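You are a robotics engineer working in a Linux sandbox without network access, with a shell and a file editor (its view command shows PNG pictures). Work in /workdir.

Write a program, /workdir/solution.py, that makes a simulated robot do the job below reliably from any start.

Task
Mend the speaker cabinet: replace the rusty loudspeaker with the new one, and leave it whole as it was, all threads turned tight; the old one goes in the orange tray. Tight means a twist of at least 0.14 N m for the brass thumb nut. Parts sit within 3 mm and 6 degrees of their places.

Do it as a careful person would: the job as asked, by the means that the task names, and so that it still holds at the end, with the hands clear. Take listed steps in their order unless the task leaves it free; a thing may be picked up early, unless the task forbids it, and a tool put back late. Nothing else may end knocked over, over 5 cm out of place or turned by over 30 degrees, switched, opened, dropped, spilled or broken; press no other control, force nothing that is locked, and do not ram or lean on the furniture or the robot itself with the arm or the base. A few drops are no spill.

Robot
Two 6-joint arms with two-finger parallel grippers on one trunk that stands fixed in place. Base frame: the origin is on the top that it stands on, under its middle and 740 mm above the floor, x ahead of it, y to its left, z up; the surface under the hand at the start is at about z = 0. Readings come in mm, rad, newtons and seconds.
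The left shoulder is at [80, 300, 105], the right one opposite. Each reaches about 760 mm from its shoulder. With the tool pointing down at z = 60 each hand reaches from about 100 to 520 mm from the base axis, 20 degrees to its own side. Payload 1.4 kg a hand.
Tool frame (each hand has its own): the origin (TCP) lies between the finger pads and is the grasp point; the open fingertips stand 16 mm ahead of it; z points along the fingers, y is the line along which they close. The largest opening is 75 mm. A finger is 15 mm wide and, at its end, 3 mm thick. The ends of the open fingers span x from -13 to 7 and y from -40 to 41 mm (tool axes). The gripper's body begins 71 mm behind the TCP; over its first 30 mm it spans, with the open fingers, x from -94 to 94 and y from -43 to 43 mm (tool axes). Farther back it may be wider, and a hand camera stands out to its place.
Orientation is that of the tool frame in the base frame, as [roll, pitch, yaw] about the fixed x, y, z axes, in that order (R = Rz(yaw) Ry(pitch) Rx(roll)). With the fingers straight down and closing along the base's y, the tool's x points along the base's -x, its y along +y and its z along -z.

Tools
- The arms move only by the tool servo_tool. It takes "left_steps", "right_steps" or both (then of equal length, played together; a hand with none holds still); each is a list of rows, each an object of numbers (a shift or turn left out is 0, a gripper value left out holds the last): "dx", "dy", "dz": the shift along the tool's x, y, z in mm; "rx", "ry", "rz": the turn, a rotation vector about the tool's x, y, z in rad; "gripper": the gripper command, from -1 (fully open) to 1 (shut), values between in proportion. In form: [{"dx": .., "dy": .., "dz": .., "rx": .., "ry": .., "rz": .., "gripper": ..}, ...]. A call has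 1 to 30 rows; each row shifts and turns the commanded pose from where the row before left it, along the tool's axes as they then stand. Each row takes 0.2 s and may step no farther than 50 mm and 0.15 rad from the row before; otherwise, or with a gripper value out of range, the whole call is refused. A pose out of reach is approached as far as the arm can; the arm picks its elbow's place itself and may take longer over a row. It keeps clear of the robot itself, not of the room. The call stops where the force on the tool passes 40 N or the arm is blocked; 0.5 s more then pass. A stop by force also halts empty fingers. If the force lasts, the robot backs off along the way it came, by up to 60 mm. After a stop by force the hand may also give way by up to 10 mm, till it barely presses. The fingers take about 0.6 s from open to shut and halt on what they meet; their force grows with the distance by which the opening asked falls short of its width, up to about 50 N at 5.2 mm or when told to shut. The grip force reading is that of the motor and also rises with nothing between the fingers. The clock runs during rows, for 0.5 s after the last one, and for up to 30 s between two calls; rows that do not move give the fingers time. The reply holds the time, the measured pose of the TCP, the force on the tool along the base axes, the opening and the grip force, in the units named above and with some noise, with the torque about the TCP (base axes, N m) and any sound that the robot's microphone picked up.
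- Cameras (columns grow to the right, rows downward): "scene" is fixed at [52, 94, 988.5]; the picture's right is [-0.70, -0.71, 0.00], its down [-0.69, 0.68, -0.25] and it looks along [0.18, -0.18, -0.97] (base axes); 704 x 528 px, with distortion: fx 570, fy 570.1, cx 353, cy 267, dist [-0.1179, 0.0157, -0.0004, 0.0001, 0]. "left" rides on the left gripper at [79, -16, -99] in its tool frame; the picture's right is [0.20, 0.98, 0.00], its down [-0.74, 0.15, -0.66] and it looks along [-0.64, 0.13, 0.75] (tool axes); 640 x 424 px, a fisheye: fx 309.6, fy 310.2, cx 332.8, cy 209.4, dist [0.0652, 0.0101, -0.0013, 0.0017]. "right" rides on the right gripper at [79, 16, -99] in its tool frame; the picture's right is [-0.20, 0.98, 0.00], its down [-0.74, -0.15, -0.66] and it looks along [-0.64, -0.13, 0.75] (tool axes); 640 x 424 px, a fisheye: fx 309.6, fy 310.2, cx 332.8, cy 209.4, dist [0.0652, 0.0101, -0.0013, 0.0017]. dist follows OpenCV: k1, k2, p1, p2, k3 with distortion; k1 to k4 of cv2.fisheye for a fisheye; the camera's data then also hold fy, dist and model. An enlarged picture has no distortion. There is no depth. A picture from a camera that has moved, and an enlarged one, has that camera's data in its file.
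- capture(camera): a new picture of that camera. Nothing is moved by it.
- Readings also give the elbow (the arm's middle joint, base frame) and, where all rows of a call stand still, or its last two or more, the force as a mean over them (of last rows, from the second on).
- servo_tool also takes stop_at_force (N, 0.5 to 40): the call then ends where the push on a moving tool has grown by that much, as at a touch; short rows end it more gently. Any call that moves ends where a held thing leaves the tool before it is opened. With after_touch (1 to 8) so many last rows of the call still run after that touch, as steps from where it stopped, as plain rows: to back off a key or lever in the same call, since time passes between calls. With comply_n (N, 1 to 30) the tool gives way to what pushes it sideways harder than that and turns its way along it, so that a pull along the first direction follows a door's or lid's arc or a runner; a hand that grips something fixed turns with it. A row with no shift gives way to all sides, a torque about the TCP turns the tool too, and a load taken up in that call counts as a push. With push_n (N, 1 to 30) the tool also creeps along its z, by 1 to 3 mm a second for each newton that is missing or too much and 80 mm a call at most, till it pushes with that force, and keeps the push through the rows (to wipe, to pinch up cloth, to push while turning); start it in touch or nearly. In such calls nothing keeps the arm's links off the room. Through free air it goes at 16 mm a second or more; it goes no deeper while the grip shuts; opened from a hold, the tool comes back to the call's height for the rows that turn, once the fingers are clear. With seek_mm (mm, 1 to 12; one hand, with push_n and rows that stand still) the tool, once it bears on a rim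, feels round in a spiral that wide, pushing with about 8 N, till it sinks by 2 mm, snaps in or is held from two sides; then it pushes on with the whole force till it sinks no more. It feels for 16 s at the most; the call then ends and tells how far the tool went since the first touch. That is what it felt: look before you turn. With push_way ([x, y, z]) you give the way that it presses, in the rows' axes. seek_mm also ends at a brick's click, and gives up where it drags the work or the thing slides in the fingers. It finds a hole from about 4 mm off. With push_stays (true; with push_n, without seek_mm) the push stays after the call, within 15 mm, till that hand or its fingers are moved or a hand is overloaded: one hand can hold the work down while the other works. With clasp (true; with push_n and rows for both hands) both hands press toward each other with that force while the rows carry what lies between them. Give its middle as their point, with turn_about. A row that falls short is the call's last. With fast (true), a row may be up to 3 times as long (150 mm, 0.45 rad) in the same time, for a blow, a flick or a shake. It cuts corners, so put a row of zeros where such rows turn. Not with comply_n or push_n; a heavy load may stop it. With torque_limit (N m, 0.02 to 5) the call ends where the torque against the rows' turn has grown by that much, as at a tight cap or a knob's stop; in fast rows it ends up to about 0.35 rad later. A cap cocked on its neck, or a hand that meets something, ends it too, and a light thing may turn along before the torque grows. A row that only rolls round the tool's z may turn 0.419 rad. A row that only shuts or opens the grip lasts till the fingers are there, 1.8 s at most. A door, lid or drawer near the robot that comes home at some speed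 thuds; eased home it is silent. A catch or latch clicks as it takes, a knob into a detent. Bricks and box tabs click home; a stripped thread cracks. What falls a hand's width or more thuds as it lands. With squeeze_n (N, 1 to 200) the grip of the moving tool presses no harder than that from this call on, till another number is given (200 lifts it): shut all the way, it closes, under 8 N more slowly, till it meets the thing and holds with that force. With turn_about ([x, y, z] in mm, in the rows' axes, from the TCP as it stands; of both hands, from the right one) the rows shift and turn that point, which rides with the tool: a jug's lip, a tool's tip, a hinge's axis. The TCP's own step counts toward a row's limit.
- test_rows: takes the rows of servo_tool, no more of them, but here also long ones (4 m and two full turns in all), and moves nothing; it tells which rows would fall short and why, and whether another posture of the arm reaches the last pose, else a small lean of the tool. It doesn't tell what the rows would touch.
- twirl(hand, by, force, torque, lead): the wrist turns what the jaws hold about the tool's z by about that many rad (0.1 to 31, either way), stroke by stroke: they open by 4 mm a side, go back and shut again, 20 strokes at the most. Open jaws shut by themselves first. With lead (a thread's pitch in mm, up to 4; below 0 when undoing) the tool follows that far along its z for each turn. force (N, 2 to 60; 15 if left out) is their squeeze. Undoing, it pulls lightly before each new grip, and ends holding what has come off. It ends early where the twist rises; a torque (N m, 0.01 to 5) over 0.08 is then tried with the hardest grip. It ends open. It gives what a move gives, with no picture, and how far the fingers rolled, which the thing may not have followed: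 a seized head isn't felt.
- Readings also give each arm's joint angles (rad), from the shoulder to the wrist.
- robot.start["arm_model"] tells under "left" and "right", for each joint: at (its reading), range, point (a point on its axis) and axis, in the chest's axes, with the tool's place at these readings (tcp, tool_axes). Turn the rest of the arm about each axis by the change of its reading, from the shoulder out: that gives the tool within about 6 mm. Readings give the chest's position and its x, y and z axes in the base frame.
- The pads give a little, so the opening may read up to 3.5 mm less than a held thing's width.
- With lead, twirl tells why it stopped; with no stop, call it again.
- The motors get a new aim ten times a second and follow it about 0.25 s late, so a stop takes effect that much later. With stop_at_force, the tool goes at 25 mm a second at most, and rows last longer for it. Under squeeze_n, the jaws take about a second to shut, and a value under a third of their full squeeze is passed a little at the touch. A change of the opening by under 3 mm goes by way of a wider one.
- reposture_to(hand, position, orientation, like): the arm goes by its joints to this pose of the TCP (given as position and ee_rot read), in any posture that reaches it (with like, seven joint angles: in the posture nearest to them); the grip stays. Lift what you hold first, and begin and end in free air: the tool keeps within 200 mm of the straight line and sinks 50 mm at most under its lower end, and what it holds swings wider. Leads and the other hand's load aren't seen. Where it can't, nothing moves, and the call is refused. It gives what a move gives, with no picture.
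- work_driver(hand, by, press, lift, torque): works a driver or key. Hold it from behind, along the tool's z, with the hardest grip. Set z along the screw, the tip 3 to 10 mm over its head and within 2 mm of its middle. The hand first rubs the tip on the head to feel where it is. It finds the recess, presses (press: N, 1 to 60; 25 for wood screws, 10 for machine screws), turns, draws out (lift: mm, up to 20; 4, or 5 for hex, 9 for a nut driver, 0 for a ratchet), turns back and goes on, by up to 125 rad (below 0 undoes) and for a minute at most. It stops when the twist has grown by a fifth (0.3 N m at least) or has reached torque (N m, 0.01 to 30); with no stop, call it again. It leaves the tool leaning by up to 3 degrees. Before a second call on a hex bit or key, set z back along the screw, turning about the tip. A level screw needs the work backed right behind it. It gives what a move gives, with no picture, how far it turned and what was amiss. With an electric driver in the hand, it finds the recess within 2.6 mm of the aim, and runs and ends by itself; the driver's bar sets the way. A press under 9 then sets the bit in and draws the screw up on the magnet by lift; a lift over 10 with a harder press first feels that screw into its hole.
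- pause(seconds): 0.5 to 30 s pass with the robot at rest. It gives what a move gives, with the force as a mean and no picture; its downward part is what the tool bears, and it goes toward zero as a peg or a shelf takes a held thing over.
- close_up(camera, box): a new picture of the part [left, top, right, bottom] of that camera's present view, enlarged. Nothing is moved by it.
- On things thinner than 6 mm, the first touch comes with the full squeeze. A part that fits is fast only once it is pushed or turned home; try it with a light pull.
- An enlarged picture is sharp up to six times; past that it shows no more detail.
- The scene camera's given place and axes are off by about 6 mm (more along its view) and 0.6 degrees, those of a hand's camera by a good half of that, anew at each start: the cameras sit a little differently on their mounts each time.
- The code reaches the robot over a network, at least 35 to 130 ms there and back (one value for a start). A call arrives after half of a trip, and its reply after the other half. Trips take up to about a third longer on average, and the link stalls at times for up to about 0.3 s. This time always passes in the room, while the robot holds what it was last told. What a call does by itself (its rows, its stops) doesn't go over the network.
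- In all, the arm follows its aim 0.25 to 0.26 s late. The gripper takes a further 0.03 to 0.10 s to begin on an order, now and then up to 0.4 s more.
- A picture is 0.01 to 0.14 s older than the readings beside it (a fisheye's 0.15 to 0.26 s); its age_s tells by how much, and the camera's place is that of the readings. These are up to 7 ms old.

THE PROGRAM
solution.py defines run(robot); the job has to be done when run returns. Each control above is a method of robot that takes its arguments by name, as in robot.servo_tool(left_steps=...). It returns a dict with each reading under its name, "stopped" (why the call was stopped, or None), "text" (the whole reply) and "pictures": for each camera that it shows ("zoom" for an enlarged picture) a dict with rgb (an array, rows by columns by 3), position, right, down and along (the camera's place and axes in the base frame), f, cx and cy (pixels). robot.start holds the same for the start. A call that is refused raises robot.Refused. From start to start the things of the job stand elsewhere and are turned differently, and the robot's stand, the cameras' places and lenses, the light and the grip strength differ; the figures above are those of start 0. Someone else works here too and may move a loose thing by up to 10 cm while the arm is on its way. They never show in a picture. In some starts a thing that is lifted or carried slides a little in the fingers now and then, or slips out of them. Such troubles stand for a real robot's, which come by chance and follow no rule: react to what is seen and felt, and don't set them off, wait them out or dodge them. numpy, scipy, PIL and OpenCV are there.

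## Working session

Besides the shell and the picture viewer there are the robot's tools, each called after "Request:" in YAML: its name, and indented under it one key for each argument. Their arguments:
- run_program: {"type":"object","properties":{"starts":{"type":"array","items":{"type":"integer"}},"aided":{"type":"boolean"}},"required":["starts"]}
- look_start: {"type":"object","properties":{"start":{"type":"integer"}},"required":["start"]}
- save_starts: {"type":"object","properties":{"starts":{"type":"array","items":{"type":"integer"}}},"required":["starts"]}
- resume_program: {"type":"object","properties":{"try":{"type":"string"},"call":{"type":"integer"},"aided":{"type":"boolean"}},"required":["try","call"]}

Start 0 reads:
t: 0.0
left_position: [399.2, 297.0, 118.8]
left_ee_rot: [-3.136, 0.007, -3.138]
left_force: [-0.5, -0.5, 0.3]
left_moment: [0.03, -0.04, -0.03]
left_gripper_width: 74.9
left_grasp_force: 0.1
left_joint angles: [0.005, 0.429, 0.0, 1.325, 1.381, 1.566, 0.007]
left_elbow: [190.1, 298.9, 345.1]
right_position: [398.5, -297.8, 131.0]
right_ee_rot: [3.135, 0.003, -3.131]
right_force: [-0.2, 0.5, -0.3]
right_moment: [0.03, -0.03, 0.03]
right_gripper_width: 74.9
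right_grasp_force: 0.0
right_joint angles: [0.003, 0.433, 0.0, 1.271, 1.435, 1.564, -0.007]
right_elbow: [190.9, -299.8, 344.9]
chest position: [-0.1, 0.3, 105.1]
chest axes: [[1.0, 0.0, 0.0], [0.0, 1.0, 0.0], [0.0, 0.0, 1.0]]
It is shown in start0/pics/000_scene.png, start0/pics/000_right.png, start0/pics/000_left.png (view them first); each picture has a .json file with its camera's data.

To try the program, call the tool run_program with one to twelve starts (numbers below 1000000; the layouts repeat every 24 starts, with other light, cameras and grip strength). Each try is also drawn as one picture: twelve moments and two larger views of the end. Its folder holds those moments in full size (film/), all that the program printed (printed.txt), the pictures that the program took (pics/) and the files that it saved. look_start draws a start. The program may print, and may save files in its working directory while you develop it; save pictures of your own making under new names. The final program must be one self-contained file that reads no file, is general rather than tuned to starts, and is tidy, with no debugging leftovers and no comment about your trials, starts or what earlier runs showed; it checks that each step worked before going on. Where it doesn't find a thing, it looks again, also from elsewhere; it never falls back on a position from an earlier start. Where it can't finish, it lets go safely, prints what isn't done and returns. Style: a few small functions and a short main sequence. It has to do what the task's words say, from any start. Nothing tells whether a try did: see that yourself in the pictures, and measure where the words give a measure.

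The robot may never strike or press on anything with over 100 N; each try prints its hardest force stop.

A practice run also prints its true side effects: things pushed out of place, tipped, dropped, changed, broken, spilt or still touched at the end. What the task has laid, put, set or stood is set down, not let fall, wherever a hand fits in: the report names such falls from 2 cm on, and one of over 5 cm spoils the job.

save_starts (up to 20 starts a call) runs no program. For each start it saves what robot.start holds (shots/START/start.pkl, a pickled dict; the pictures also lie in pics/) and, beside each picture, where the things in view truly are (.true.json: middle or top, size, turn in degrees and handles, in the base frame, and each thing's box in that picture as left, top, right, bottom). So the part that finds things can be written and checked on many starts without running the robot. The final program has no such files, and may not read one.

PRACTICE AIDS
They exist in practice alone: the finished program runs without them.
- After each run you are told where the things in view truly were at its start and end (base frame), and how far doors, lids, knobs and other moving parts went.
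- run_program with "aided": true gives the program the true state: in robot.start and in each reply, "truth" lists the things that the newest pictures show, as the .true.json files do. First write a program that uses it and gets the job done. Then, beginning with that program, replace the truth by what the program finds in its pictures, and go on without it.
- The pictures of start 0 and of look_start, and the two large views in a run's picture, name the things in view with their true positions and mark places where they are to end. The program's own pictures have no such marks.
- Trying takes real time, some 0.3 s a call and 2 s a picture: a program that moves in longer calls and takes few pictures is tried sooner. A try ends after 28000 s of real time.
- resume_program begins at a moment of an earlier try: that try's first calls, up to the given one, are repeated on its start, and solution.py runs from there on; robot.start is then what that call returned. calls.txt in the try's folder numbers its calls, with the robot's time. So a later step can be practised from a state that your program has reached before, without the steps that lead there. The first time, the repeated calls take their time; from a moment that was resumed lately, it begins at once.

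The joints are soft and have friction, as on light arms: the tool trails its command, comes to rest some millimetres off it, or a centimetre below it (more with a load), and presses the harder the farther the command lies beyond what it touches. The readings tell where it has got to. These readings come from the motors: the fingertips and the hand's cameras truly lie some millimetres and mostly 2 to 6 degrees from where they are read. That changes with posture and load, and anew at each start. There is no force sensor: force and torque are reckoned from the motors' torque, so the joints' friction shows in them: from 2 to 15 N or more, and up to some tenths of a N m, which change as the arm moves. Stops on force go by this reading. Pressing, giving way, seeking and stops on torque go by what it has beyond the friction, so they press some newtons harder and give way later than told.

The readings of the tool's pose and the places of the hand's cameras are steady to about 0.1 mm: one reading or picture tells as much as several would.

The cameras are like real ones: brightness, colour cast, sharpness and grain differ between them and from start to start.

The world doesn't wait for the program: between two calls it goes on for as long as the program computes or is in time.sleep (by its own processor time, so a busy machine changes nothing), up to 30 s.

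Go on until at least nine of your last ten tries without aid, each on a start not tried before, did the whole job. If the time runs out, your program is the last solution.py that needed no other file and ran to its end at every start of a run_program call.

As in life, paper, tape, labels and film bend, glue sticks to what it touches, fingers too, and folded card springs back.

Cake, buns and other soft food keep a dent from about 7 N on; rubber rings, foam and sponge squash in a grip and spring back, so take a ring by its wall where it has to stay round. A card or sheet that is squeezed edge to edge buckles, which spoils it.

```bash
cd /workdir; ls -laR . | head -50; cat start0/pics/*.json; nproc; free -g; python3 -c "import cv2, numpy, scipy; print(cv2.__version__, numpy.__version__, scipy.__version__)"
```

```text
.:
total 16
drwxr-xr-x  4 agent agent 4096 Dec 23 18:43 .
drwxr-xr-x 22 root  root  4096 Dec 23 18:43 ..
drwxr-xr-x  2 agent agent 4096 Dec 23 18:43 pics
drwxr-xr-x  3 agent agent 4096 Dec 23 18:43 start0

./pics:
total 8
drwxr-xr-x 2 agent agent 4096 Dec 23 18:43 .
drwxr-xr-x 4 agent agent 4096 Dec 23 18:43 ..

./start0:
total 12
drwxr-xr-x 3 agent agent 4096 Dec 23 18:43 .
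drwxr-xr-x 4 agent agent 4096 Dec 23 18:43 ..
drwxr-xr-x 2 agent agent 4096 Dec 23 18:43 pics

./start0/pics:
total 1360
drwxr-xr-x 2 agent agent   4096 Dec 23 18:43 .
drwxr-xr-x 3 agent agent   4096 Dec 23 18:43 ..
-rw-r--r-- 1 agent agent    271 Jan  1  1970 000_left.json
-rw-r--r-- 1 agent agent 408506 Jan  1  1970 000_left.png
-rw-r--r-- 1 agent agent    272 Jan  1  1970 000_right.json
-rw-r--r-- 1 agent agent 338814 Jan  1  1970 000_right.png
-rw-r--r-- 1 agent agent    273 Jan  1  1970 000_scene.json
-rw-r--r-- 1 agent agent 618572 Jan  1  1970 000_scene.png
{"position": [319.8, 279.6, 218.0], "right": [-0.2042, 0.9789, -0.0082], "down": [0.7329, 0.1584, 0.6617], "along": [0.649, 0.1291, -0.7498], "f": 309.6, "cx": 332.8, "cy": 209.4, "fy": 310.2, "dist": [0.0652, 0.0101, -0.0013, 0.0017], "model": "fisheye", "age_s": 0.173}{"position": [319.9, -283.3, 230.2], "right": [0.1944, 0.9809, 0.0064], "down": [0.7373, -0.1505, 0.6586], "along": [0.647, -0.1234, -0.7524], "f": 309.6, "cx": 332.8, "cy": 209.4, "fy": 310.2, "dist": [0.0652, 0.0101, -0.0013, 0.0017], "model": "fisheye", "age_s": 0.198}{"position": [52.0, 94.0, 988.5], "right": [-0.7037, -0.7105, 0.0], "down": [-0.6877, 0.6812, -0.2511], "along": [0.1784, -0.1767, -0.9679], "f": 570.0, "cx": 353.0, "cy": 267.0, "fy": 570.1, "dist": [-0.1179, 0.0157, -0.0004, 0.0001, 0], "model": "radial", "age_s": 0.017}2
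               total        used        free      shared  buff/cache   available
Mem:               3           0           3           0           0           3
Swap:              0           0           0
4.12.0 2.3.5 1.16.1
```

View /workdir/start0/pics/000_scene.png

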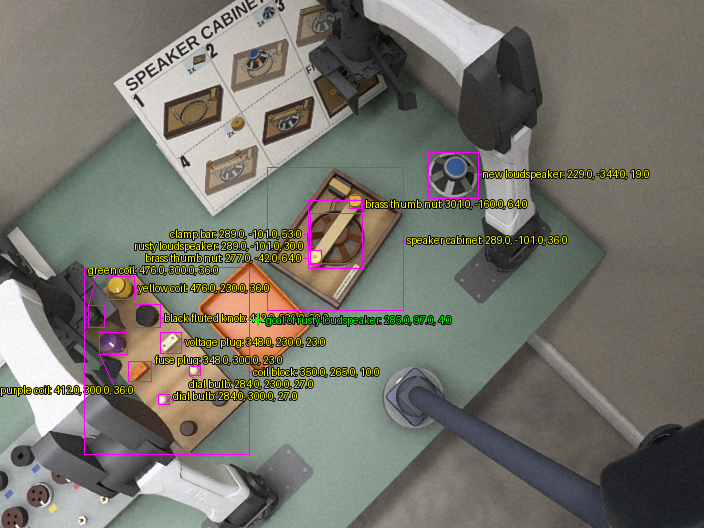

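View /workdir/start0/pics/000_right.png

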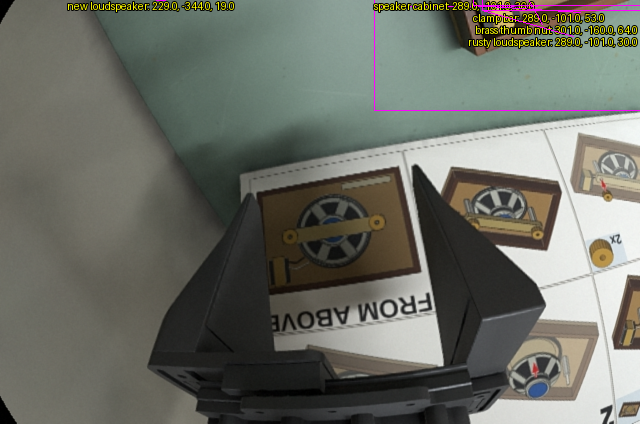

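View /workdir/start0/pics/000_left.png

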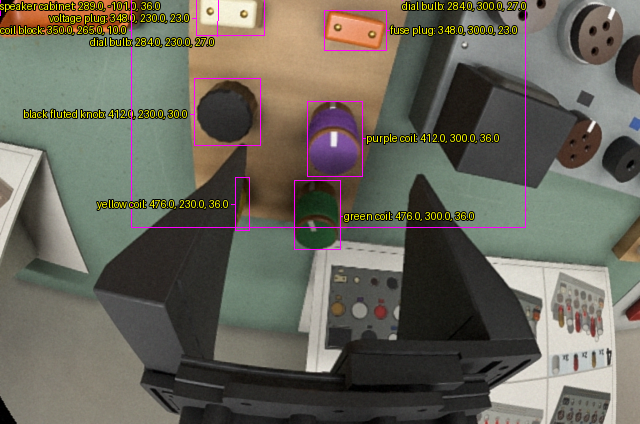

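Request:
save_starts:
  starts: [0,1,2,3,4,5,6,7,8,9,10,11,12,13,14,15,16,17,18,19]

```text
shots/0: start.pkl, pics/000_scene.true.json, pics/000_right.true.json, pics/000_left.true.json
shots/1: start.pkl, pics/000_scene.true.json, pics/000_right.true.json, pics/000_left.true.json
shots/2: start.pkl, pics/000_scene.true.json, pics/000_right.true.json, pics/000_left.true.json
shots/3: start.pkl, pics/000_scene.true.json, pics/000_right.true.json, pics/000_left.true.json
shots/4: start.pkl, pics/000_scene.true.json, pics/000_right.true.json, pics/000_left.true.json
shots/5: start.pkl, pics/000_scene.true.json, pics/000_right.true.json, pics/000_left.true.json
shots/6: start.pkl, pics/000_scene.true.json, pics/000_right.true.json, pics/000_left.true.json
shots/7: start.pkl, pics/000_scene.true.json, pics/000_right.true.json, pics/000_left.true.json
shots/8: start.pkl, pics/000_scene.true.json, pics/000_right.true.json, pics/000_left.true.json
shots/9: start.pkl, pics/000_scene.true.json, pics/000_right.true.json, pics/000_left.true.json
shots/10: start.pkl, pics/000_scene.true.json, pics/000_right.true.json, pics/000_left.true.json
shots/11: start.pkl, pics/000_scene.true.json, pics/000_right.true.json, pics/000_left.true.json
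shots/12: start.pkl, pics/000_scene.true.json, pics/000_right.true.json, pics/000_left.true.json
shots/13: start.pkl, pics/000_scene.true.json, pics/000_right.true.json, pics/000_left.true.json
shots/14: start.pkl, pics/000_scene.true.json, pics/000_right.true.json, pics/000_left.true.json
shots/15: start.pkl, pics/000_scene.true.json, pics/000_right.true.json, pics/000_left.true.json
shots/16: start.pkl, pics/000_scene.true.json, pics/000_right.true.json, pics/000_left.true.json
shots/17: start.pkl, pics/000_scene.true.json, pics/000_right.true.json, pics/000_left.true.json
shots/18: start.pkl, pics/000_scene.true.json, pics/000_right.true.json, pics/000_left.true.json
shots/19: start.pkl, pics/000_scene.true.json, pics/000_right.true.json, pics/000_left.true.json
```

Request:
save_starts:
  starts: [20,21,22,23]

```text
shots/20: start.pkl, pics/000_scene.true.json, pics/000_right.true.json, pics/000_left.true.json
shots/21: start.pkl, pics/000_scene.true.json, pics/000_right.true.json, pics/000_left.true.json
shots/22: start.pkl, pics/000_scene.true.json, pics/000_right.true.json, pics/000_left.true.json
shots/23: start.pkl, pics/000_scene.true.json, pics/000_right.true.json, pics/000_left.true.json
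```

```bash
cd /workdir; ls shots/0 shots/0/pics; cat shots/0/pics/000_scene.true.json; python3 -c "
import pickle
s=pickle.load(open('shots/0/start.pkl','rb'))
for k,v in s.items():
    if k=='pictures':
        for c,p in v.items(): print(c,{a:(b if a!='rgb' else b.shape) for a,b in p.items()})
    else: print(k,':',v)
"
```

```text
shots/0:
pics
start.pkl

shots/0/pics:
000_left.json
000_left.png
000_left.true.json
000_right.json
000_right.png
000_right.true.json
000_scene.json
000_scene.png
000_scene.true.json
{"time_s": 0.0, "things": [{"name": "speaker cabinet", "centre": [289.0, -101.0, 36.0], "size": [210.0, 150.0, 71.0], "yaw": -78.0, "tilt": 0, "foot_top_z": [0.0, 71.0], "box": [267, 167, 403, 310]}, {"name": "new loudspeaker", "centre": [229.0, -344.0, 19.0], "size": [92.0, 92.0, 38.0], "yaw": 179.0, "tilt": 0, "foot_top_z": [0.0, 38.0], "box": [428, 152, 478, 198]}, {"name": "clamp bar", "centre": [289.0, -101.0, 53.0], "size": [142.0, 20.0, 9.0], "yaw": -78.0, "tilt": 0, "foot_top_z": [49.0, 58.0], "box": [308, 200, 362, 268]}, {"name": "brass thumb nut", "centre": [277.0, -42.0, 64.0], "size": [22.0, 22.0, 13.0], "yaw": -78.0, "tilt": 0, "foot_top_z": [58.0, 71.0], "box": [308, 250, 321, 264]}, {"name": "brass thumb nut", "centre": [301.0, -160.0, 64.0], "size": [22.0, 22.0, 13.0], "yaw": -78.0, "tilt": 0, "foot_top_z": [58.0, 71.0], "box": [349, 195, 361, 208]}, {"name": "rusty loudspeaker", "centre": [289.0, -101.0, 30.0], "size": [92.0, 92.0, 38.0], "yaw": -78.0, "tilt": 0, "foot_top_z": [11.0, 49.0], "box": [310, 213, 362, 263]}, {"name": "orange tray", "top": [285.0, 97.0, 4.0], "size": [120.0, 150.0], "yaw": -90.0}, {"name": "purple coil", "centre": [412.0, 300.0, 36.0], "size": [31.0, 31.0, 61.0], "yaw": -80.0, "tilt": 0, "foot_top_z": [5.0, 66.0],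 "box": [99, 332, 127, 354]}, {"name": "fuse plug", "centre": [348.0, 300.0, 23.0], "size": [32.0, 16.0, 35.0], "yaw": -90.0, "tilt": 0, "foot_top_z": [5.0, 40.0], "box": [128, 361, 151, 381]}, {"name": "green coil", "centre": [476.0, 300.0, 36.0], "size": [31.0, 31.0, 61.0], "yaw": -65.0, "tilt": 0, "foot_top_z": [5.0, 66.0], "box": [88, 305, 104, 327]}, {"name": "black fluted knob", "centre": [412.0, 230.0, 30.0], "size": [38.0, 38.0, 19.0], "yaw": -90.0, "tilt": 0, "foot_top_z": [20.0, 39.0], "box": [135, 304, 160, 327]}, {"name": "voltage plug", "centre": [348.0, 230.0, 23.0], "size": [32.0, 16.0, 35.0], "yaw": -90.0, "tilt": 0, "foot_top_z": [5.0, 40.0], "box": [160, 332, 181, 353]}, {"name": "coil block", "centre": [350.0, 265.0, 10.0], "size": [130.0, 316.0, 20.0], "yaw": -90.0, "tilt": 0, "foot_top_z": [0.0, 20.0], "box": [84, 267, 249, 454]}, {"name": "yellow coil", "centre": [476.0, 230.0, 36.0], "size": [31.0, 31.0, 61.0], "yaw": -110.0, "tilt": 0, "foot_top_z": [5.0, 66.0], "box": [107, 276, 134, 299]}, {"name": "dial bulb", "centre": [284.0, 300.0, 27.0], "size": [15.0, 15.0, 32.0], "yaw": -90.0, "tilt": 0, "foot_top_z": [11.0, 43.0], "box": [158, 394, 169, 404]}, {"name": "dial bulb", "centre": [284.0, 230.0, 27.0], "size": [15.0, 15.0, 32.0], "yaw": -90.0, "tilt": 0, "foot_top_z": [11.0, 43.0], "box": [189, 366, 200, 375]}]}stopped : None
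text : t: 0.0
left_position: [399.2, 297.0, 118.8]
left_ee_rot: [-3.136, 0.007, -3.138]
left_force: [-0.5, -0.5, 0.3]
left_moment: [0.03, -0.04, -0.03]
left_gripper_width: 74.9
left_grasp_force: 0.1
left_joint angles: [0.005, 0.429, 0.0, 1.325, 1.381, 1.566, 0.007]
left_elbow: [190.1, 298.9, 345.1]
right_position: [398.5, -297.8, 131.0]
right_ee_rot: [3.135, 0.003, -3.131]
right_force: [-0.2, 0.5, -0.3]
right_moment: [0.03, -0.03, 0.03]
right_gripper_width: 74.9
right_grasp_force: 0.0
right_joint angles: [0.003, 0.433, 0.0, 1.271, 1.435, 1.564, -0.007]
right_elbow: [190.9, -299.8, 344.9]
chest position: [-0.1, 0.3, 105.1]
chest axes: [[1.0, 0.0, 0.0], [0.0, 1.0, 0.0], [0.0, 0.0, 1.0]]
t : 0.0
left_position : [399.2, 297.0, 118.8]
left_ee_rot : [-3.136, 0.007, -3.138]
left_force : [-0.5, -0.5, 0.3]
left_moment : [0.03, -0.04, -0.03]
left_gripper_width : 74.9
left_grasp_force : 0.1
left_joint angles : [0.005, 0.429, 0.0, 1.325, 1.381, 1.566, 0.007]
left_elbow : [190.1, 298.9, 345.1]
right_position : [398.5, -297.8, 131.0]
right_ee_rot : [3.135, 0.003, -3.131]
right_force : [-0.2, 0.5, -0.3]
right_moment : [0.03, -0.03, 0.03]
right_gripper_width : 74.9
right_grasp_force : 0.0
right_joint angles : [0.003, 0.433, 0.0, 1.271, 1.435, 1.564, -0.007]
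right_elbow : [190.9, -299.8, 344.9]
chest position : [-0.1, 0.3, 105.1]
chest axes : [[1.0, 0.0, 0.0], [0.0, 1.0, 0.0], [0.0, 0.0, 1.0]]
scene {'position': array([ 52. ,  94. , 988.5]), 'right': array([-0.7037, -0.7105,  0.    ]), 'down': array([-0.6877,  0.6812, -0.2511]), 'along': array([ 0.1784, -0.1767, -0.9679]), 'f': 570.0, 'cx': 353.0, 'cy': 267.0, 'fy': 570.1, 'dist': array([-1.179e-01,  1.570e-02, -4.000e-04,  1.000e-04,  0.000e+00]), 'model': 'radial', 'age_s': 0.017, 'rgb': (528, 704, 3)}
right {'position': array([ 319.9, -283.3,  230.2]), 'right': array([0.1944, 0.9809, 0.0064]), 'down': array([ 0.7373, -0.1505,  0.6586]), 'along': array([ 0.647 , -0.1234, -0.7524]), 'f': 309.6, 'cx': 332.8, 'cy': 209.4, 'fy': 310.2, 'dist': array([ 0.0652,  0.0101, -0.0013,  0.0017]), 'model': 'fisheye', 'age_s': 0.198, 'rgb': (424, 640, 3)}
left {'position': array([319.8, 279.6, 218. ]), 'right': array([-0.2042,  0.9789, -0.0082]), 'down': array([0.7329, 0.1584, 0.6617]), 'along': array([ 0.649 ,  0.1291, -0.7498]), 'f': 309.6, 'cx': 332.8, 'cy': 209.4, 'fy': 310.2, 'dist': array([ 0.0652,  0.0101, -0.0013,  0.0017]), 'model': 'fisheye', 'age_s': 0.173, 'rgb': (424, 640, 3)}
arm_model : {'left': {'at': [0.00506, 0.42883, 0.0, 1.32523, 1.38003, 1.56486, 0.00768], 'range': [[-2.58309, 3.01942], [-1.53589, 2.05949], [0.0, 0.0], [0.03491, 3.05433], [-1.53589, 1.53589], [0.03491, 3.10669], [-2.05949, 2.05949]], 'point': [[60.0, 300.0, -40.9], [80.0, 299.9, 0.0], [80.0, 299.9, 0.0], [189.8, 299.3, 240.1], [441.6, 298.1, 254.5], [481.7, 297.9, 180.8], [442.4, 297.9, 145.2]], 'axis': [[0.0, 0.0, -1.0], [0.005, 1.0, 0.0], [0.0, 0.0, 0.0], [0.005, 1.0, 0.0], [0.005, 1.0, 0.0], [1.0, -0.005, 0.0076], [-0.0076, 0.006, 1.0]], 'slides': [False, False, False, False, False, False, False],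 'tcp': [399.4, 297.0, 13.9], 'tool_axes': [[-1.0, -0.0027, -0.0076], [-0.0027, 1.0, -0.006], [0.0076, -0.006, -1.0]]}, 'right': {'at': [0.00349, 0.43354, 0.0, 1.2706, 1.43431, 1.56434, -0.00628], 'range': [[-2.58309, 3.01942], [-1.53589, 2.05949], [0.0, 0.0], [0.03491, 3.05433], [-1.53589, 1.53589], [0.03491, 3.10669], [-2.05949, 2.05949]], 'point': [[60.0, -300.0, -40.9], [80.0, -299.9, 0.0], [80.0, -299.9, 0.0], [190.9, -299.5, 239.6], [441.7, -298.6, 266.5], [481.4, -298.5, 192.6], [442.0, -298.4, 157.2]], 'axis': [[0.0, 0.0, 1.0], [-0.0035, 1.0, 0.0], [0.0, 0.0, 0.0], [-0.0035, 1.0, 0.0], [-0.0035, 1.0, 0.0], [-1.0, -0.0035, -0.0031], [0.0031, 0.0064, -1.0]], 'slides': [False, False, False, False, False, False, False], 'tcp': [398.4, -298.0, 26.1], 'tool_axes': [[-0.9999, -0.0098, -0.0031], [-0.0098, 0.9999, 0.0064], [0.0031, 0.0064, -1.0]]}}
```

```bash
cd /workdir; mkdir -p v; python3 -c "
import pickle,cv2,numpy as np
for b in range(4):
    ims=[]
    for i in range(b*6,b*6+6):
        s=pickle.load(open(f'shots/{i}/start.pkl','rb'))
        im=s['pictures']['scene']['rgb'][:,:,::-1].copy()
        cv2.putText(im,str(i),(10,30),0,1,(0,0,255),2)
        ims.append(im)
    cv2.imwrite(f'v/sheet{b}.png',np.vstack([np.hstack(ims[:3]),np.hstack(ims[3:])]))
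"
```

```text
(no output)
```

View /workdir/v/sheet0.png

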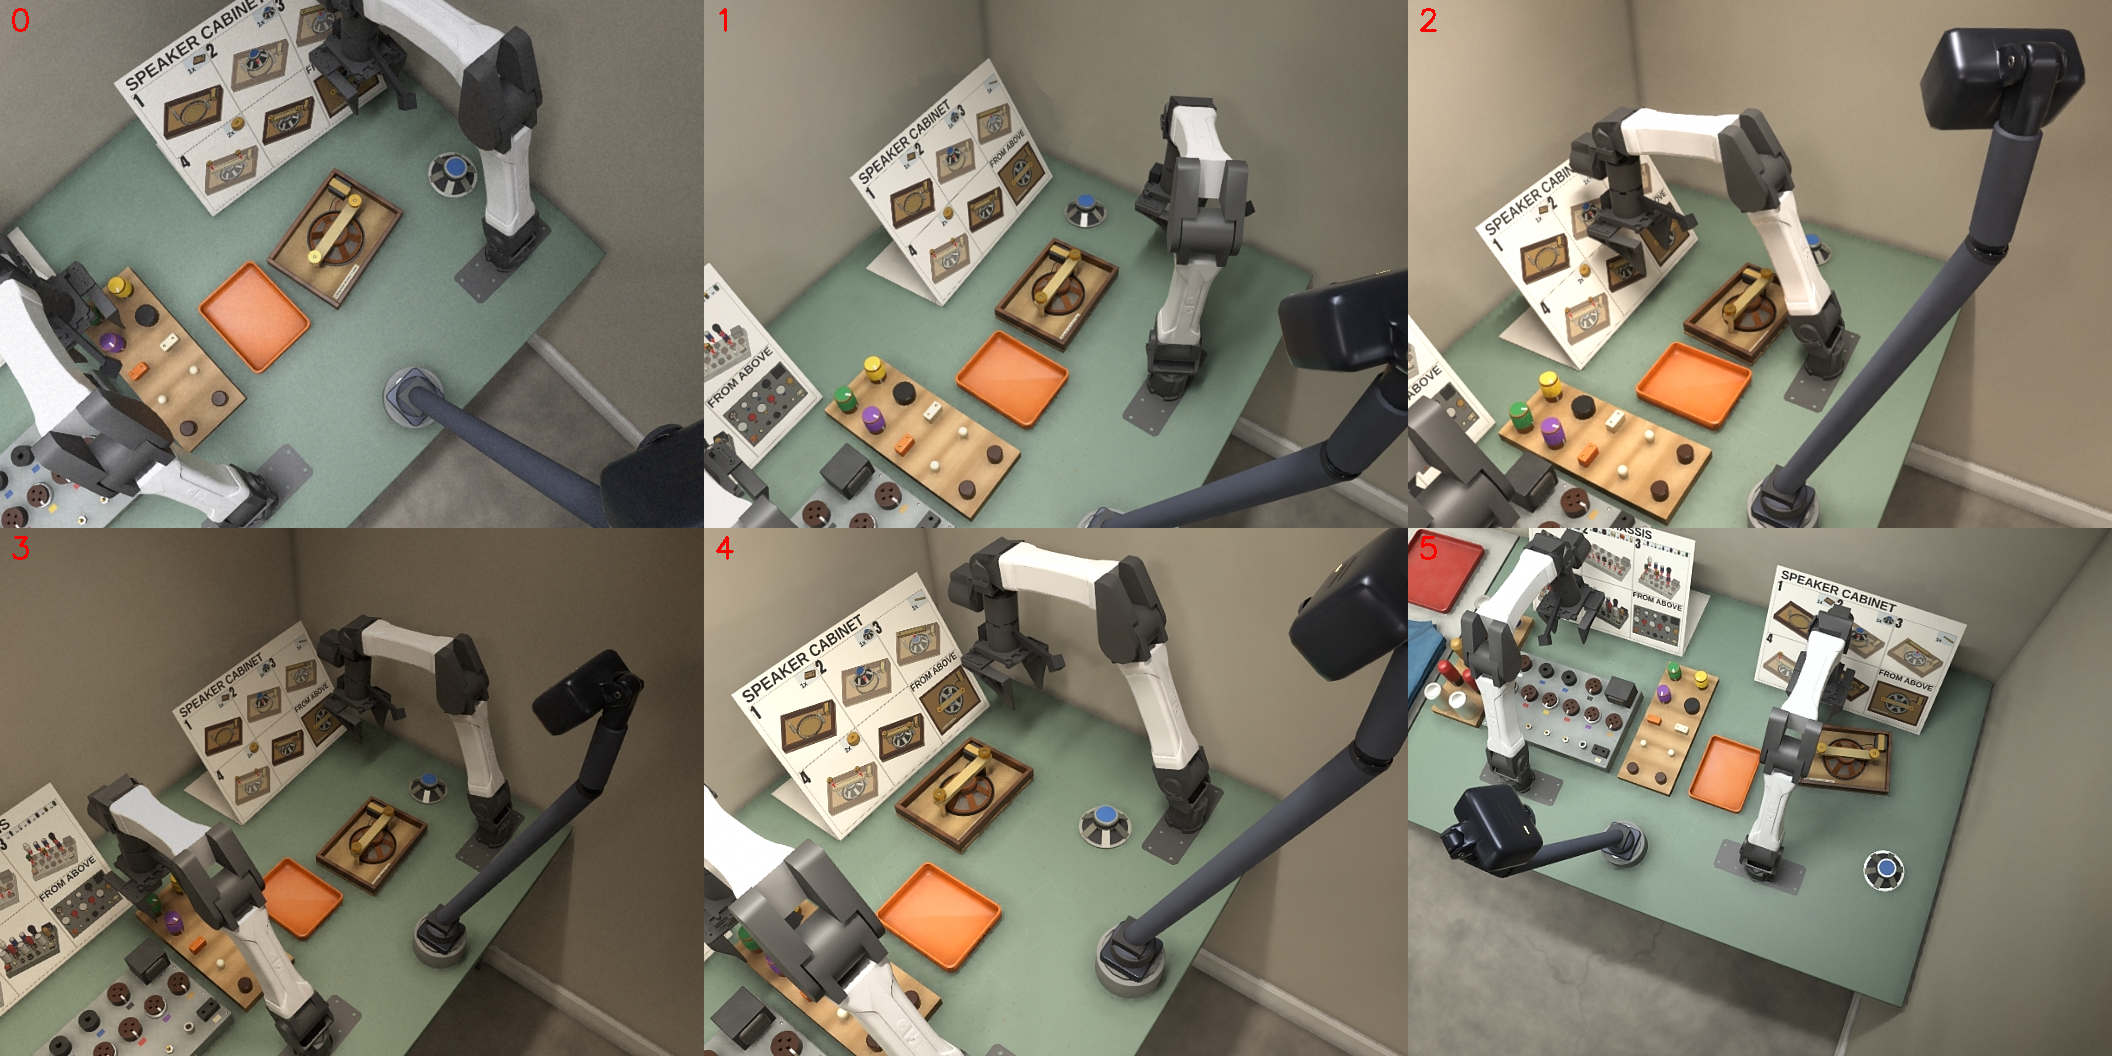

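View /workdir/v/sheet1.png

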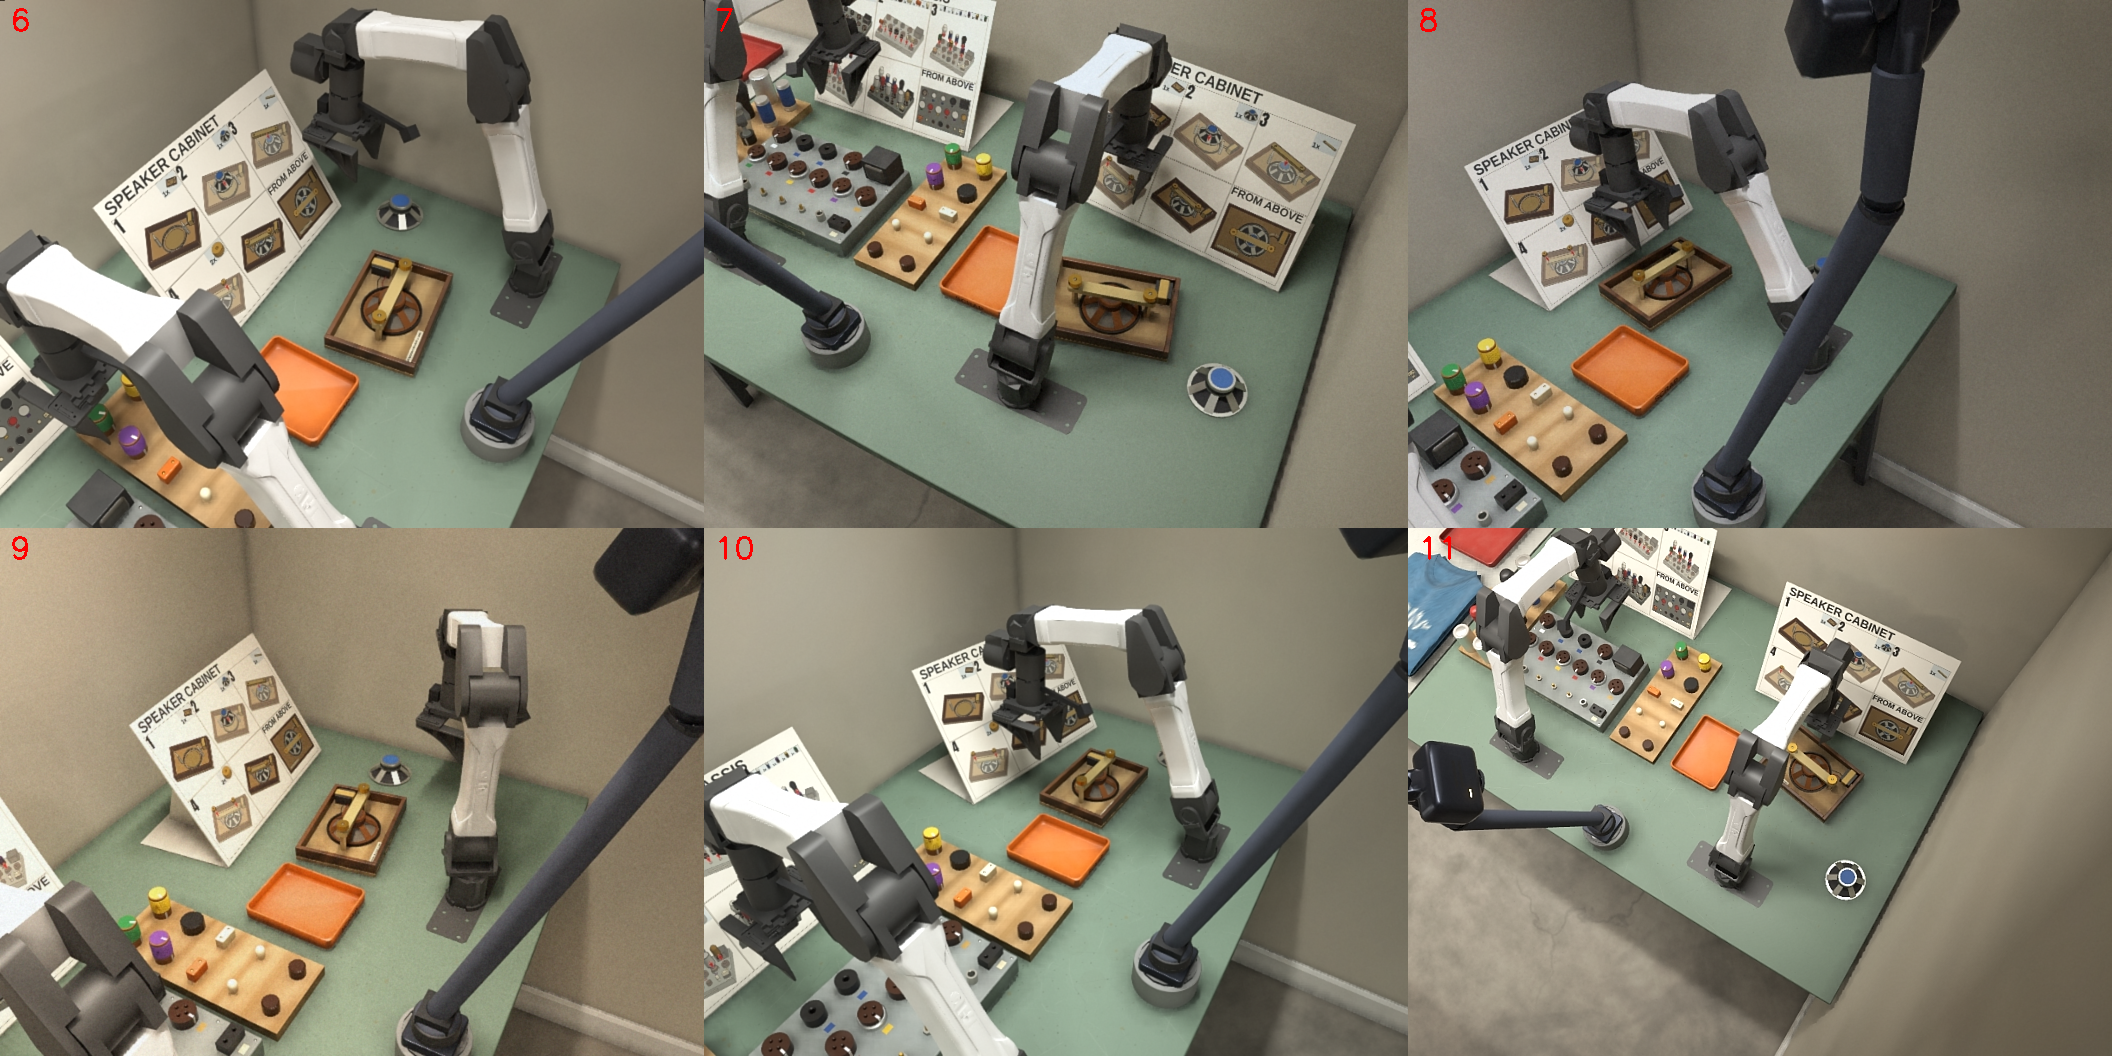

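```bash
cd /workdir; python3 -c "
import json,pickle
for i in range(24):
    t=json.load(open(f'shots/{i}/pics/000_scene.true.json'))['things']
    s=pickle.load(open(f'shots/{i}/start.pkl','rb'))
    o=[]
    for x in t:
        if x['name'] in ('speaker cabinet','new loudspeaker','orange tray','rusty loudspeaker'):
            o.append(x['name'][:5]+str([int(v) for v in x.get('centre',x.get('top'))])+' %d'%x['yaw']+' '+'x'.join(str(int(v)) for v in x['size']))
    print(i,' | '.join(o))
    print('    ',s['left_position'],s['right_position'],s['pictures']['scene']['position'],s['chest position'], len(t))
"
```

```text
0 speak[289, -101, 36] -78 210x150x71 | new l[229, -344, 19] 179 92x92x38 | rusty[289, -101, 30] -78 92x92x38 | orang[285, 97, 4] -90 120x150
     [399.2, 297.0, 118.8] [398.5, -297.8, 131.0] [ 52.   94.  988.5] [-0.1, 0.3, 105.1] 16
1 speak[323, -352, 36] -87 210x150x71 | new l[402, -574, 19] 57 92x92x38 | rusty[323, -352, 30] -87 92x92x38 | orang[285, -153, 4] -90 120x150
     [399.0, 297.5, 120.2] [158.5, -539.7, 130.8] [-83.4 259.  975.5] [0.1, -0.0, 105.0] 16
2 speak[234, -351, 36] -97 210x150x71 | new l[207, -583, 19] -92 92x92x38 | rusty[234, -351, 30] -97 92x92x38 | orang[235, -153, 4] -90 120x150 | orang[235, -153, 13] -90 128x160x25
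     [396.8, 297.2, 131.9] [398.1, -297.6, 131.0] [-174.6  419.3  832.6] [-0.0, 0.0, 104.9] 16
3 speak[246, -111, 36] -86 210x150x71 | new l[250, -330, 19] 177 92x92x38 | rusty[246, -111, 30] -86 92x92x38 | orang[285, 97, 4] -90 120x150
     [399.2, 297.7, 123.3] [396.9, -297.3, 131.4] [-270.   575.9 1088.2] [-0.0, 0.1, 105.0] 16
4 speak[410, -122, 36] -91 210x150x71 | new l[166, -204, 19] 3 92x92x38 | rusty[410, -122, 30] -91 92x92x38 | orang[285, 97, 4] -90 120x150
     [397.8, 298.2, 137.2] [399.2, -297.7, 131.1] [-140.5  406.3  873.9] [0.1, -0.0, 105.0] 16
5 speak[364, -401, 36] -77 210x150x71 | new l[145, -564, 19] 173 92x92x38 | rusty[364, -401, 30] -77 92x92x38 | orang[235, -153, 4] -90 120x150 | orang[235, -153, 13] -90 128x160x25
     [399.7, 297.5, 121.5] [399.9, -297.4, 130.8] [-189.6 -388.4 1406.4] [-0.2, 0.1, 105.2] 16
6 speak[234, -111, 36] -81 210x150x71 | new l[340, -340, 19] -174 92x92x38 | rusty[234, -111, 30] -81 92x92x38 | orang[285, 97, 4] -90 120x150
     [398.8, 297.3, 132.6] [397.6, -297.9, 131.5] [-48.1 476.3 814.1] [-0.1, -0.1, 105.0] 16
7 speak[253, -363, 36] -77 210x150x71 | new l[193, -569, 19] -61 92x92x38 | rusty[253, -363, 30] -77 92x92x38 | orang[235, -153, 4] -90 120x150 | orang[235, -153, 13] -90 128x160x25
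     [398.0, 297.3, 139.7] [397.7, -297.3, 131.4] [-336.2 -563.6  859.7] [0.0, 0.0, 105.0] 16
8 speak[386, -307, 36] -97 210x150x71 | new l[150, -505, 19] -53 92x92x38 | rusty[386, -307, 30] -97 92x92x38 | orang[285, -103, 4] -90 120x150 | orang[285, -103, 13] -90 128x160x25
     [398.0, 297.5, 126.4] [400.0, -297.3, 130.5] [-305.1  359.6  780.1] [-0.1, -0.0, 105.1] 16
9 speak[306, -363, 36] -81 210x150x71 | new l[330, -579, 19] -165 92x92x38 | rusty[306, -363, 30] -81 92x92x38 | orang[285, -153, 4] -90 120x150
     [399.0, 297.6, 133.6] [158.5, -539.3, 131.8] [-128.7  466.1  764.8] [0.0, -0.1, 105.1] 16
10 speak[320, -362, 36] -91 210x150x71 | new l[220, -574, 19] 45 92x92x38 | rusty[320, -362, 30] -91 92x92x38 | orang[285, -153, 4] -90 120x150 | orang[285, -153, 13] -90 128x160x25
     [399.5, 297.3, 118.5] [397.9, -297.0, 130.8] [-127.6  505.   732.8] [-0.0, -0.0, 105.1] 16
11 speak[367, -338, 36] -101 210x150x71 | new l[183, -535, 19] -128 92x92x38 | rusty[367, -338, 30] -101 92x92x38 | orang[285, -103, 4] -90 120x150 | orang[285, -103, 13] -90 128x160x25
     [397.5, 297.5, 132.6] [397.4, -297.7, 131.6] [-135.5 -504.8 1365.8] [-0.1, -0.0, 104.9] 16
12 speak[280, -359, 36] -91 210x150x71 | new l[281, -553, 19] 26 92x92x38 | rusty[280, -359, 30] -91 92x92x38 | orang[285, -153, 4] -90 120x150 | orang[285, -153, 13] -90 128x160x25
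     [398.8, 297.6, 131.9] [398.7, -297.7, 131.0] [-134.5  422.1  828.3] [-0.1, 0.1, 104.9] 16
13 speak[310, -299, 36] -93 210x150x71 | new l[284, -514, 19] 166 92x92x38 | rusty[310, -299, 30] -93 92x92x38 | orang[285, -103, 4] -90 120x150 | orang[285, -103, 13] -90 128x160x25
     [399.0, 297.0, 131.6] [399.9, -297.3, 130.7] [ 30.8 444.9 836.2] [0.0, 0.1, 104.9] 16
14 speak[242, -102, 36] -86 210x150x71 | new l[276, -350, 19] 91 92x92x38 | rusty[242, -102, 30] -86 92x92x38 | orang[285, 97, 4] -90 120x150
     [397.3, 297.5, 132.2] [398.6, -297.4, 131.2] [-236.5  470.5  665.4] [0.1, 0.0, 105.2] 16
15 speak[254, -156, 36] -116 210x150x71 | new l[238, -372, 19] 159 92x92x38 | rusty[254, -156, 30] -116 92x92x38 | orang[285, 97, 4] -90 120x150
     [398.7, 298.0, 131.8] [388.4, -219.5, 131.1] [193.5 492.2 808. ] [-0.0, 0.0, 105.1] 16
16 speak[211, -116, 36] -76 210x150x71 | new l[364, -330, 19] -82 92x92x38 | rusty[211, -116, 30] -76 92x92x38 | orang[285, 97, 4] -90 120x150
     [399.1, 297.0, 124.2] [399.3, -297.6, 131.0] [-198.3  417.8  778.8] [0.0, 0.1, 105.0] 16
17 speak[315, -316, 36] -83 210x150x71 | new l[234, -508, 19] -116 92x92x38 | rusty[315, -316, 30] -83 92x92x38 | orang[235, -103, 4] -90 120x150
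     [398.9, 297.0, 119.5] [399.9, -297.8, 130.8] [-122.5  573.9  664.7] [0.1, -0.0, 105.1] 16
18 speak[346, -202, 36] -102 210x150x71 | new l[201, -398, 19] 67 92x92x38 | rusty[346, -202, 30] -102 92x92x38 | orang[285, -3, 4] -90 120x150
     [398.3, 297.1, 135.6] [399.3, -297.6, 131.2] [ 16.6 397.9 868.2] [-0.1, -0.2, 105.1] 16
19 speak[273, -292, 36] -93 210x150x71 | new l[152, -484, 19] -124 92x92x38 | rusty[273, -292, 30] -93 92x92x38 | orang[285, -103, 4] -90 120x150 | orang[285, -103, 13] -90 128x160x25
     [397.0, 297.0, 132.6] [397.9, -296.9, 130.9] [-414.3  426.8  659.7] [-0.0, -0.2, 105.2] 16
20 speak[331, -190, 36] -89 210x150x71 | new l[178, -434, 19] -74 92x92x38 | rusty[331, -190, 30] -89 92x92x38 | orang[285, -3, 4] -90 120x150
     [399.4, 297.2, 124.0] [398.4, -297.6, 131.0] [-139.4  549.9  722.8] [-0.1, -0.1, 105.1] 16
21 speak[303, -98, 36] -86 210x150x71 | new l[373, -330, 19] -129 92x92x38 | rusty[303, -98, 30] -86 92x92x38 | orang[285, 97, 4] -90 120x150
     [398.7, 297.6, 125.8] [397.6, -297.1, 131.2] [ 41.3 435.6 841.2] [0.0, -0.2, 105.1] 16
22 speak[265, -356, 36] -103 210x150x71 | new l[176, -551, 19] -16 92x92x38 | rusty[265, -356, 30] -103 92x92x38 | orang[285, -103, 4] -90 120x150 | orang[285, -103, 13] -90 128x160x25
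     [396.9, 297.3, 129.7] [399.8, -297.4, 130.6] [-208.7  359.5  868.3] [-0.1, -0.1, 104.9] 16
23 speak[314, -97, 36] -84 210x150x71 | new l[269, -332, 19] -131 92x92x38 | rusty[314, -97, 30] -84 92x92x38 | orang[285, 97, 4] -90 120x150
     [398.2, 297.5, 135.4] [397.1, -297.9, 131.7] [-191.7  399.7  760.2] [0.0, -0.1, 105.0] 16
```

```bash
cd /workdir; cat > solution.py <<'EOF'
import numpy as np, cv2
def run(robot):
    def save(n,p): cv2.imwrite(n+'.png',p['rgb'][:,:,::-1])
    for n,b in dict(sheet=[20,40,300,320],cab=[180,200,340,330],new=[360,260,440,330],s1=[60,100,200,220],s2=[130,70,270,190],s3=[90,180,230,300]).items():
        r=robot.close_up(camera='scene',box=b)
        p=r['pictures']['zoom']
        print(n,{k:(v if k!='rgb' else v.shape) for k,v in p.items()}, r['t'] if 't' in r else None, list(r.keys()))
        print(r['text'])
        save(n,p)
    r=robot.capture(camera='right'); print(r['text'])
    r=robot.close_up(camera='right',box=[200,100,400,300]); 
    p=r['pictures']['zoom']
    print({k:(v if k!='rgb' else v.shape) for k,v in p.items()})
    r=robot.servo_tool(right_steps=[{'dz':-20},{'dz':-20}]); print(r['text'], r['pictures'].keys())
    print([m for m in dir(robot) if not m.startswith('_')])
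EOF
```

```text
(no output)
```

Request:
run_program:
  starts: [4]
  aided: true

```text
start 4: the program ran to its end; ended at 2 s after 9 calls; force stops 0; side effects: none; picture: runs/003_start4/film.png
truly, at the start (base frame, mm): speaker cabinet middle [410.0, -122.0, 36.0], turned -91.0 degrees; new loudspeaker middle [166.0, -204.0, 19.0], turned 3.0 degrees; clamp bar middle [410.0, -122.0, 53.0], turned -91.0 degrees; brass thumb nut middle [411.0, -62.0, 64.0], turned -91.0 degrees; brass thumb nut middle [409.0, -182.0, 64.0], turned -91.0 degrees; rusty loudspeaker middle [410.0, -122.0, 30.0], turned -91.0 degrees; orange tray top [285.0, 97.0, 4.0], turned -90.0 degrees; purple coil middle [412.0, 300.0, 36.0], turned -80.0 degrees; fuse plug middle [348.0, 300.0, 23.0], turned -90.0 degrees; green coil middle [476.0, 300.0, 36.0], turned -65.0 degrees; black fluted knob middle [412.0, 230.0, 30.0], turned -90.0 degrees; voltage plug middle [348.0, 230.0, 23.0], turned -90.0 degrees; yellow coil middle [476.0, 230.0, 36.0], turned -110.0 degrees; coil block middle [350.0, 265.0, 10.0], turned -90.0 degrees; dial bulb middle [284.0, 300.0, 27.0], turned -90.0 degrees; dial bulb middle [284.0, 230.0, 27.0], turned -90.0 degrees
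truly, at the end (base frame, mm): speaker cabinet middle [410.0, -122.0, 36.0], turned -91.0 degrees; new loudspeaker middle [166.0, -204.0, 19.0], turned 3.0 degrees; clamp bar middle [410.0, -122.0, 53.0], turned -91.0 degrees; brass thumb nut middle [411.0, -62.0, 64.0], turned -91.0 degrees; brass thumb nut middle [409.0, -182.0, 64.0], turned -91.0 degrees; rusty loudspeaker middle [410.0, -122.0, 30.0], turned -91.0 degrees; orange tray top [285.0, 97.0, 4.0], turned -90.0 degrees; purple coil middle [412.0, 300.0, 36.0], turned -80.0 degrees; fuse plug middle [348.0, 300.0, 23.0], turned -90.0 degrees; green coil middle [476.0, 300.0, 36.0], turned -65.0 degrees; black fluted knob middle [412.0, 230.0, 30.0], turned -90.0 degrees; voltage plug middle [348.0, 230.0, 23.0], turned -90.0 degrees; yellow coil middle [476.0, 230.0, 36.0], turned -110.0 degrees; coil block middle [350.0, 265.0, 10.0], turned -90.0 degrees; dial bulb middle [284.0, 300.0, 27.0], turned -90.0 degrees; dial bulb middle [284.0, 230.0, 27.0], turned -90.0 degrees
it has an f, cx and cy of its own', 'truth', 'pictures']
7.47 times; it has an f, cx and cy of its own
s1 {'position': array([-140.5,  406.3,  873.9]), 'right': array([-0.8301, -0.5576,  0.    ]), 'down': array([-0.4249,  0.6325, -0.6476]), 'along': array([ 0.3611, -0.5375, -0.762 ]), 'f': 2660.9, 'cx': 1309.4, 'cy': 723.0, 'age_s': 0.041, 'rgb': (525, 704, 3)} None ['stopped', 'text', '4.19 times; it has an f, cx and cy of its own', 'truth', 'pictures']
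4.19 times; it has an f, cx and cy of its own
s2 {'position': array([-140.5,  406.3,  873.9]), 'right': array([-0.8301, -0.5576,  0.    ]), 'down': array([-0.4249,  0.6325, -0.6476]), 'along': array([ 0.3611, -0.5375, -0.762 ]), 'f': 2670.2, 'cx': 1007.9, 'cy': 849.4, 'age_s': 0.018, 'rgb': (525, 704, 3)} None ['stopped', 'text', '4.20 times; it has an f, cx and cy of its own', 'truth', 'pictures']
4.20 times; it has an f, cx and cy of its own
s3 {'position': array([-140.5,  406.3,  873.9]), 'right': array([-0.8301, -0.5576,  0.    ]), 'down': array([-0.4249,  0.6325, -0.6476]), 'along': array([ 0.3611, -0.5375, -0.762 ]), 'f': 2719.2, 'cx': 1191.8, 'cy': 380.3, 'age_s': 0.018, 'rgb': (525, 704, 3)} None ['stopped', 'text', '4.28 times; it has an f, cx and cy of its own', 'truth', 'pictures']
4.28 times; it has an f, cx and cy of its own
taken
{'position': array([ 319.5, -283.2,  230. ]), 'right': array([0.1975, 0.9802, 0.0081]), 'down': array([ 0.734 , -0.1533,  0.6616]), 'along': array([ 0.6498, -0.1248, -0.7499]), 'f': 915.9, 'cx': 429.7, 'cy': 351.8, 'age_s': 0.232, 'rgb': (640, 640, 3)}
t: 1.9
left_position: [397.8, 298.1, 137.2]
left_ee_rot: [-3.138, 0.002, -3.136]
left_force: [-0.5, -0.7, 0.3]
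left_moment: [0.01, 0.01, 0.01]
left_gripper_width: 75.1
left_grasp_force: 0.1
left_joint angles: [0.003, 0.436, 0.0, 1.241, 1.463, 1.567, 0.009]
left_elbow: [192.0, 299.0, 344.1]
right_position: [399.5, -298.5, 155.3]
right_ee_rot: [3.135, 0.017, -3.136]
right_force: [-2.7, 1.1, -2.3]
right_moment: [0.02, -0.04, -0.03]
right_gripper_width: 75.1
right_grasp_force: 0.0
right_joint angles: [0.002, 0.442, 0.0, 1.159, 1.524, 1.564, -0.003]
right_elbow: [192.9, -300.2, 344.0]
right hand out of reach, approached as far as the arm can: row 2 (row 2: joint 4 at its end (1 is at the shoulder); short by 16.0 mm and 0.0 rad)
right joints allow a turn about the tool's z of: [2.094, -2.094]
chest position: [0.1, -0.0, 105.0]
chest axes: [[1.0, 0.0, 0.0], [0.0, 1.0, 0.0], [0.0, 0.0, 1.0]] dict_keys([])
['Refused', 'start']
```

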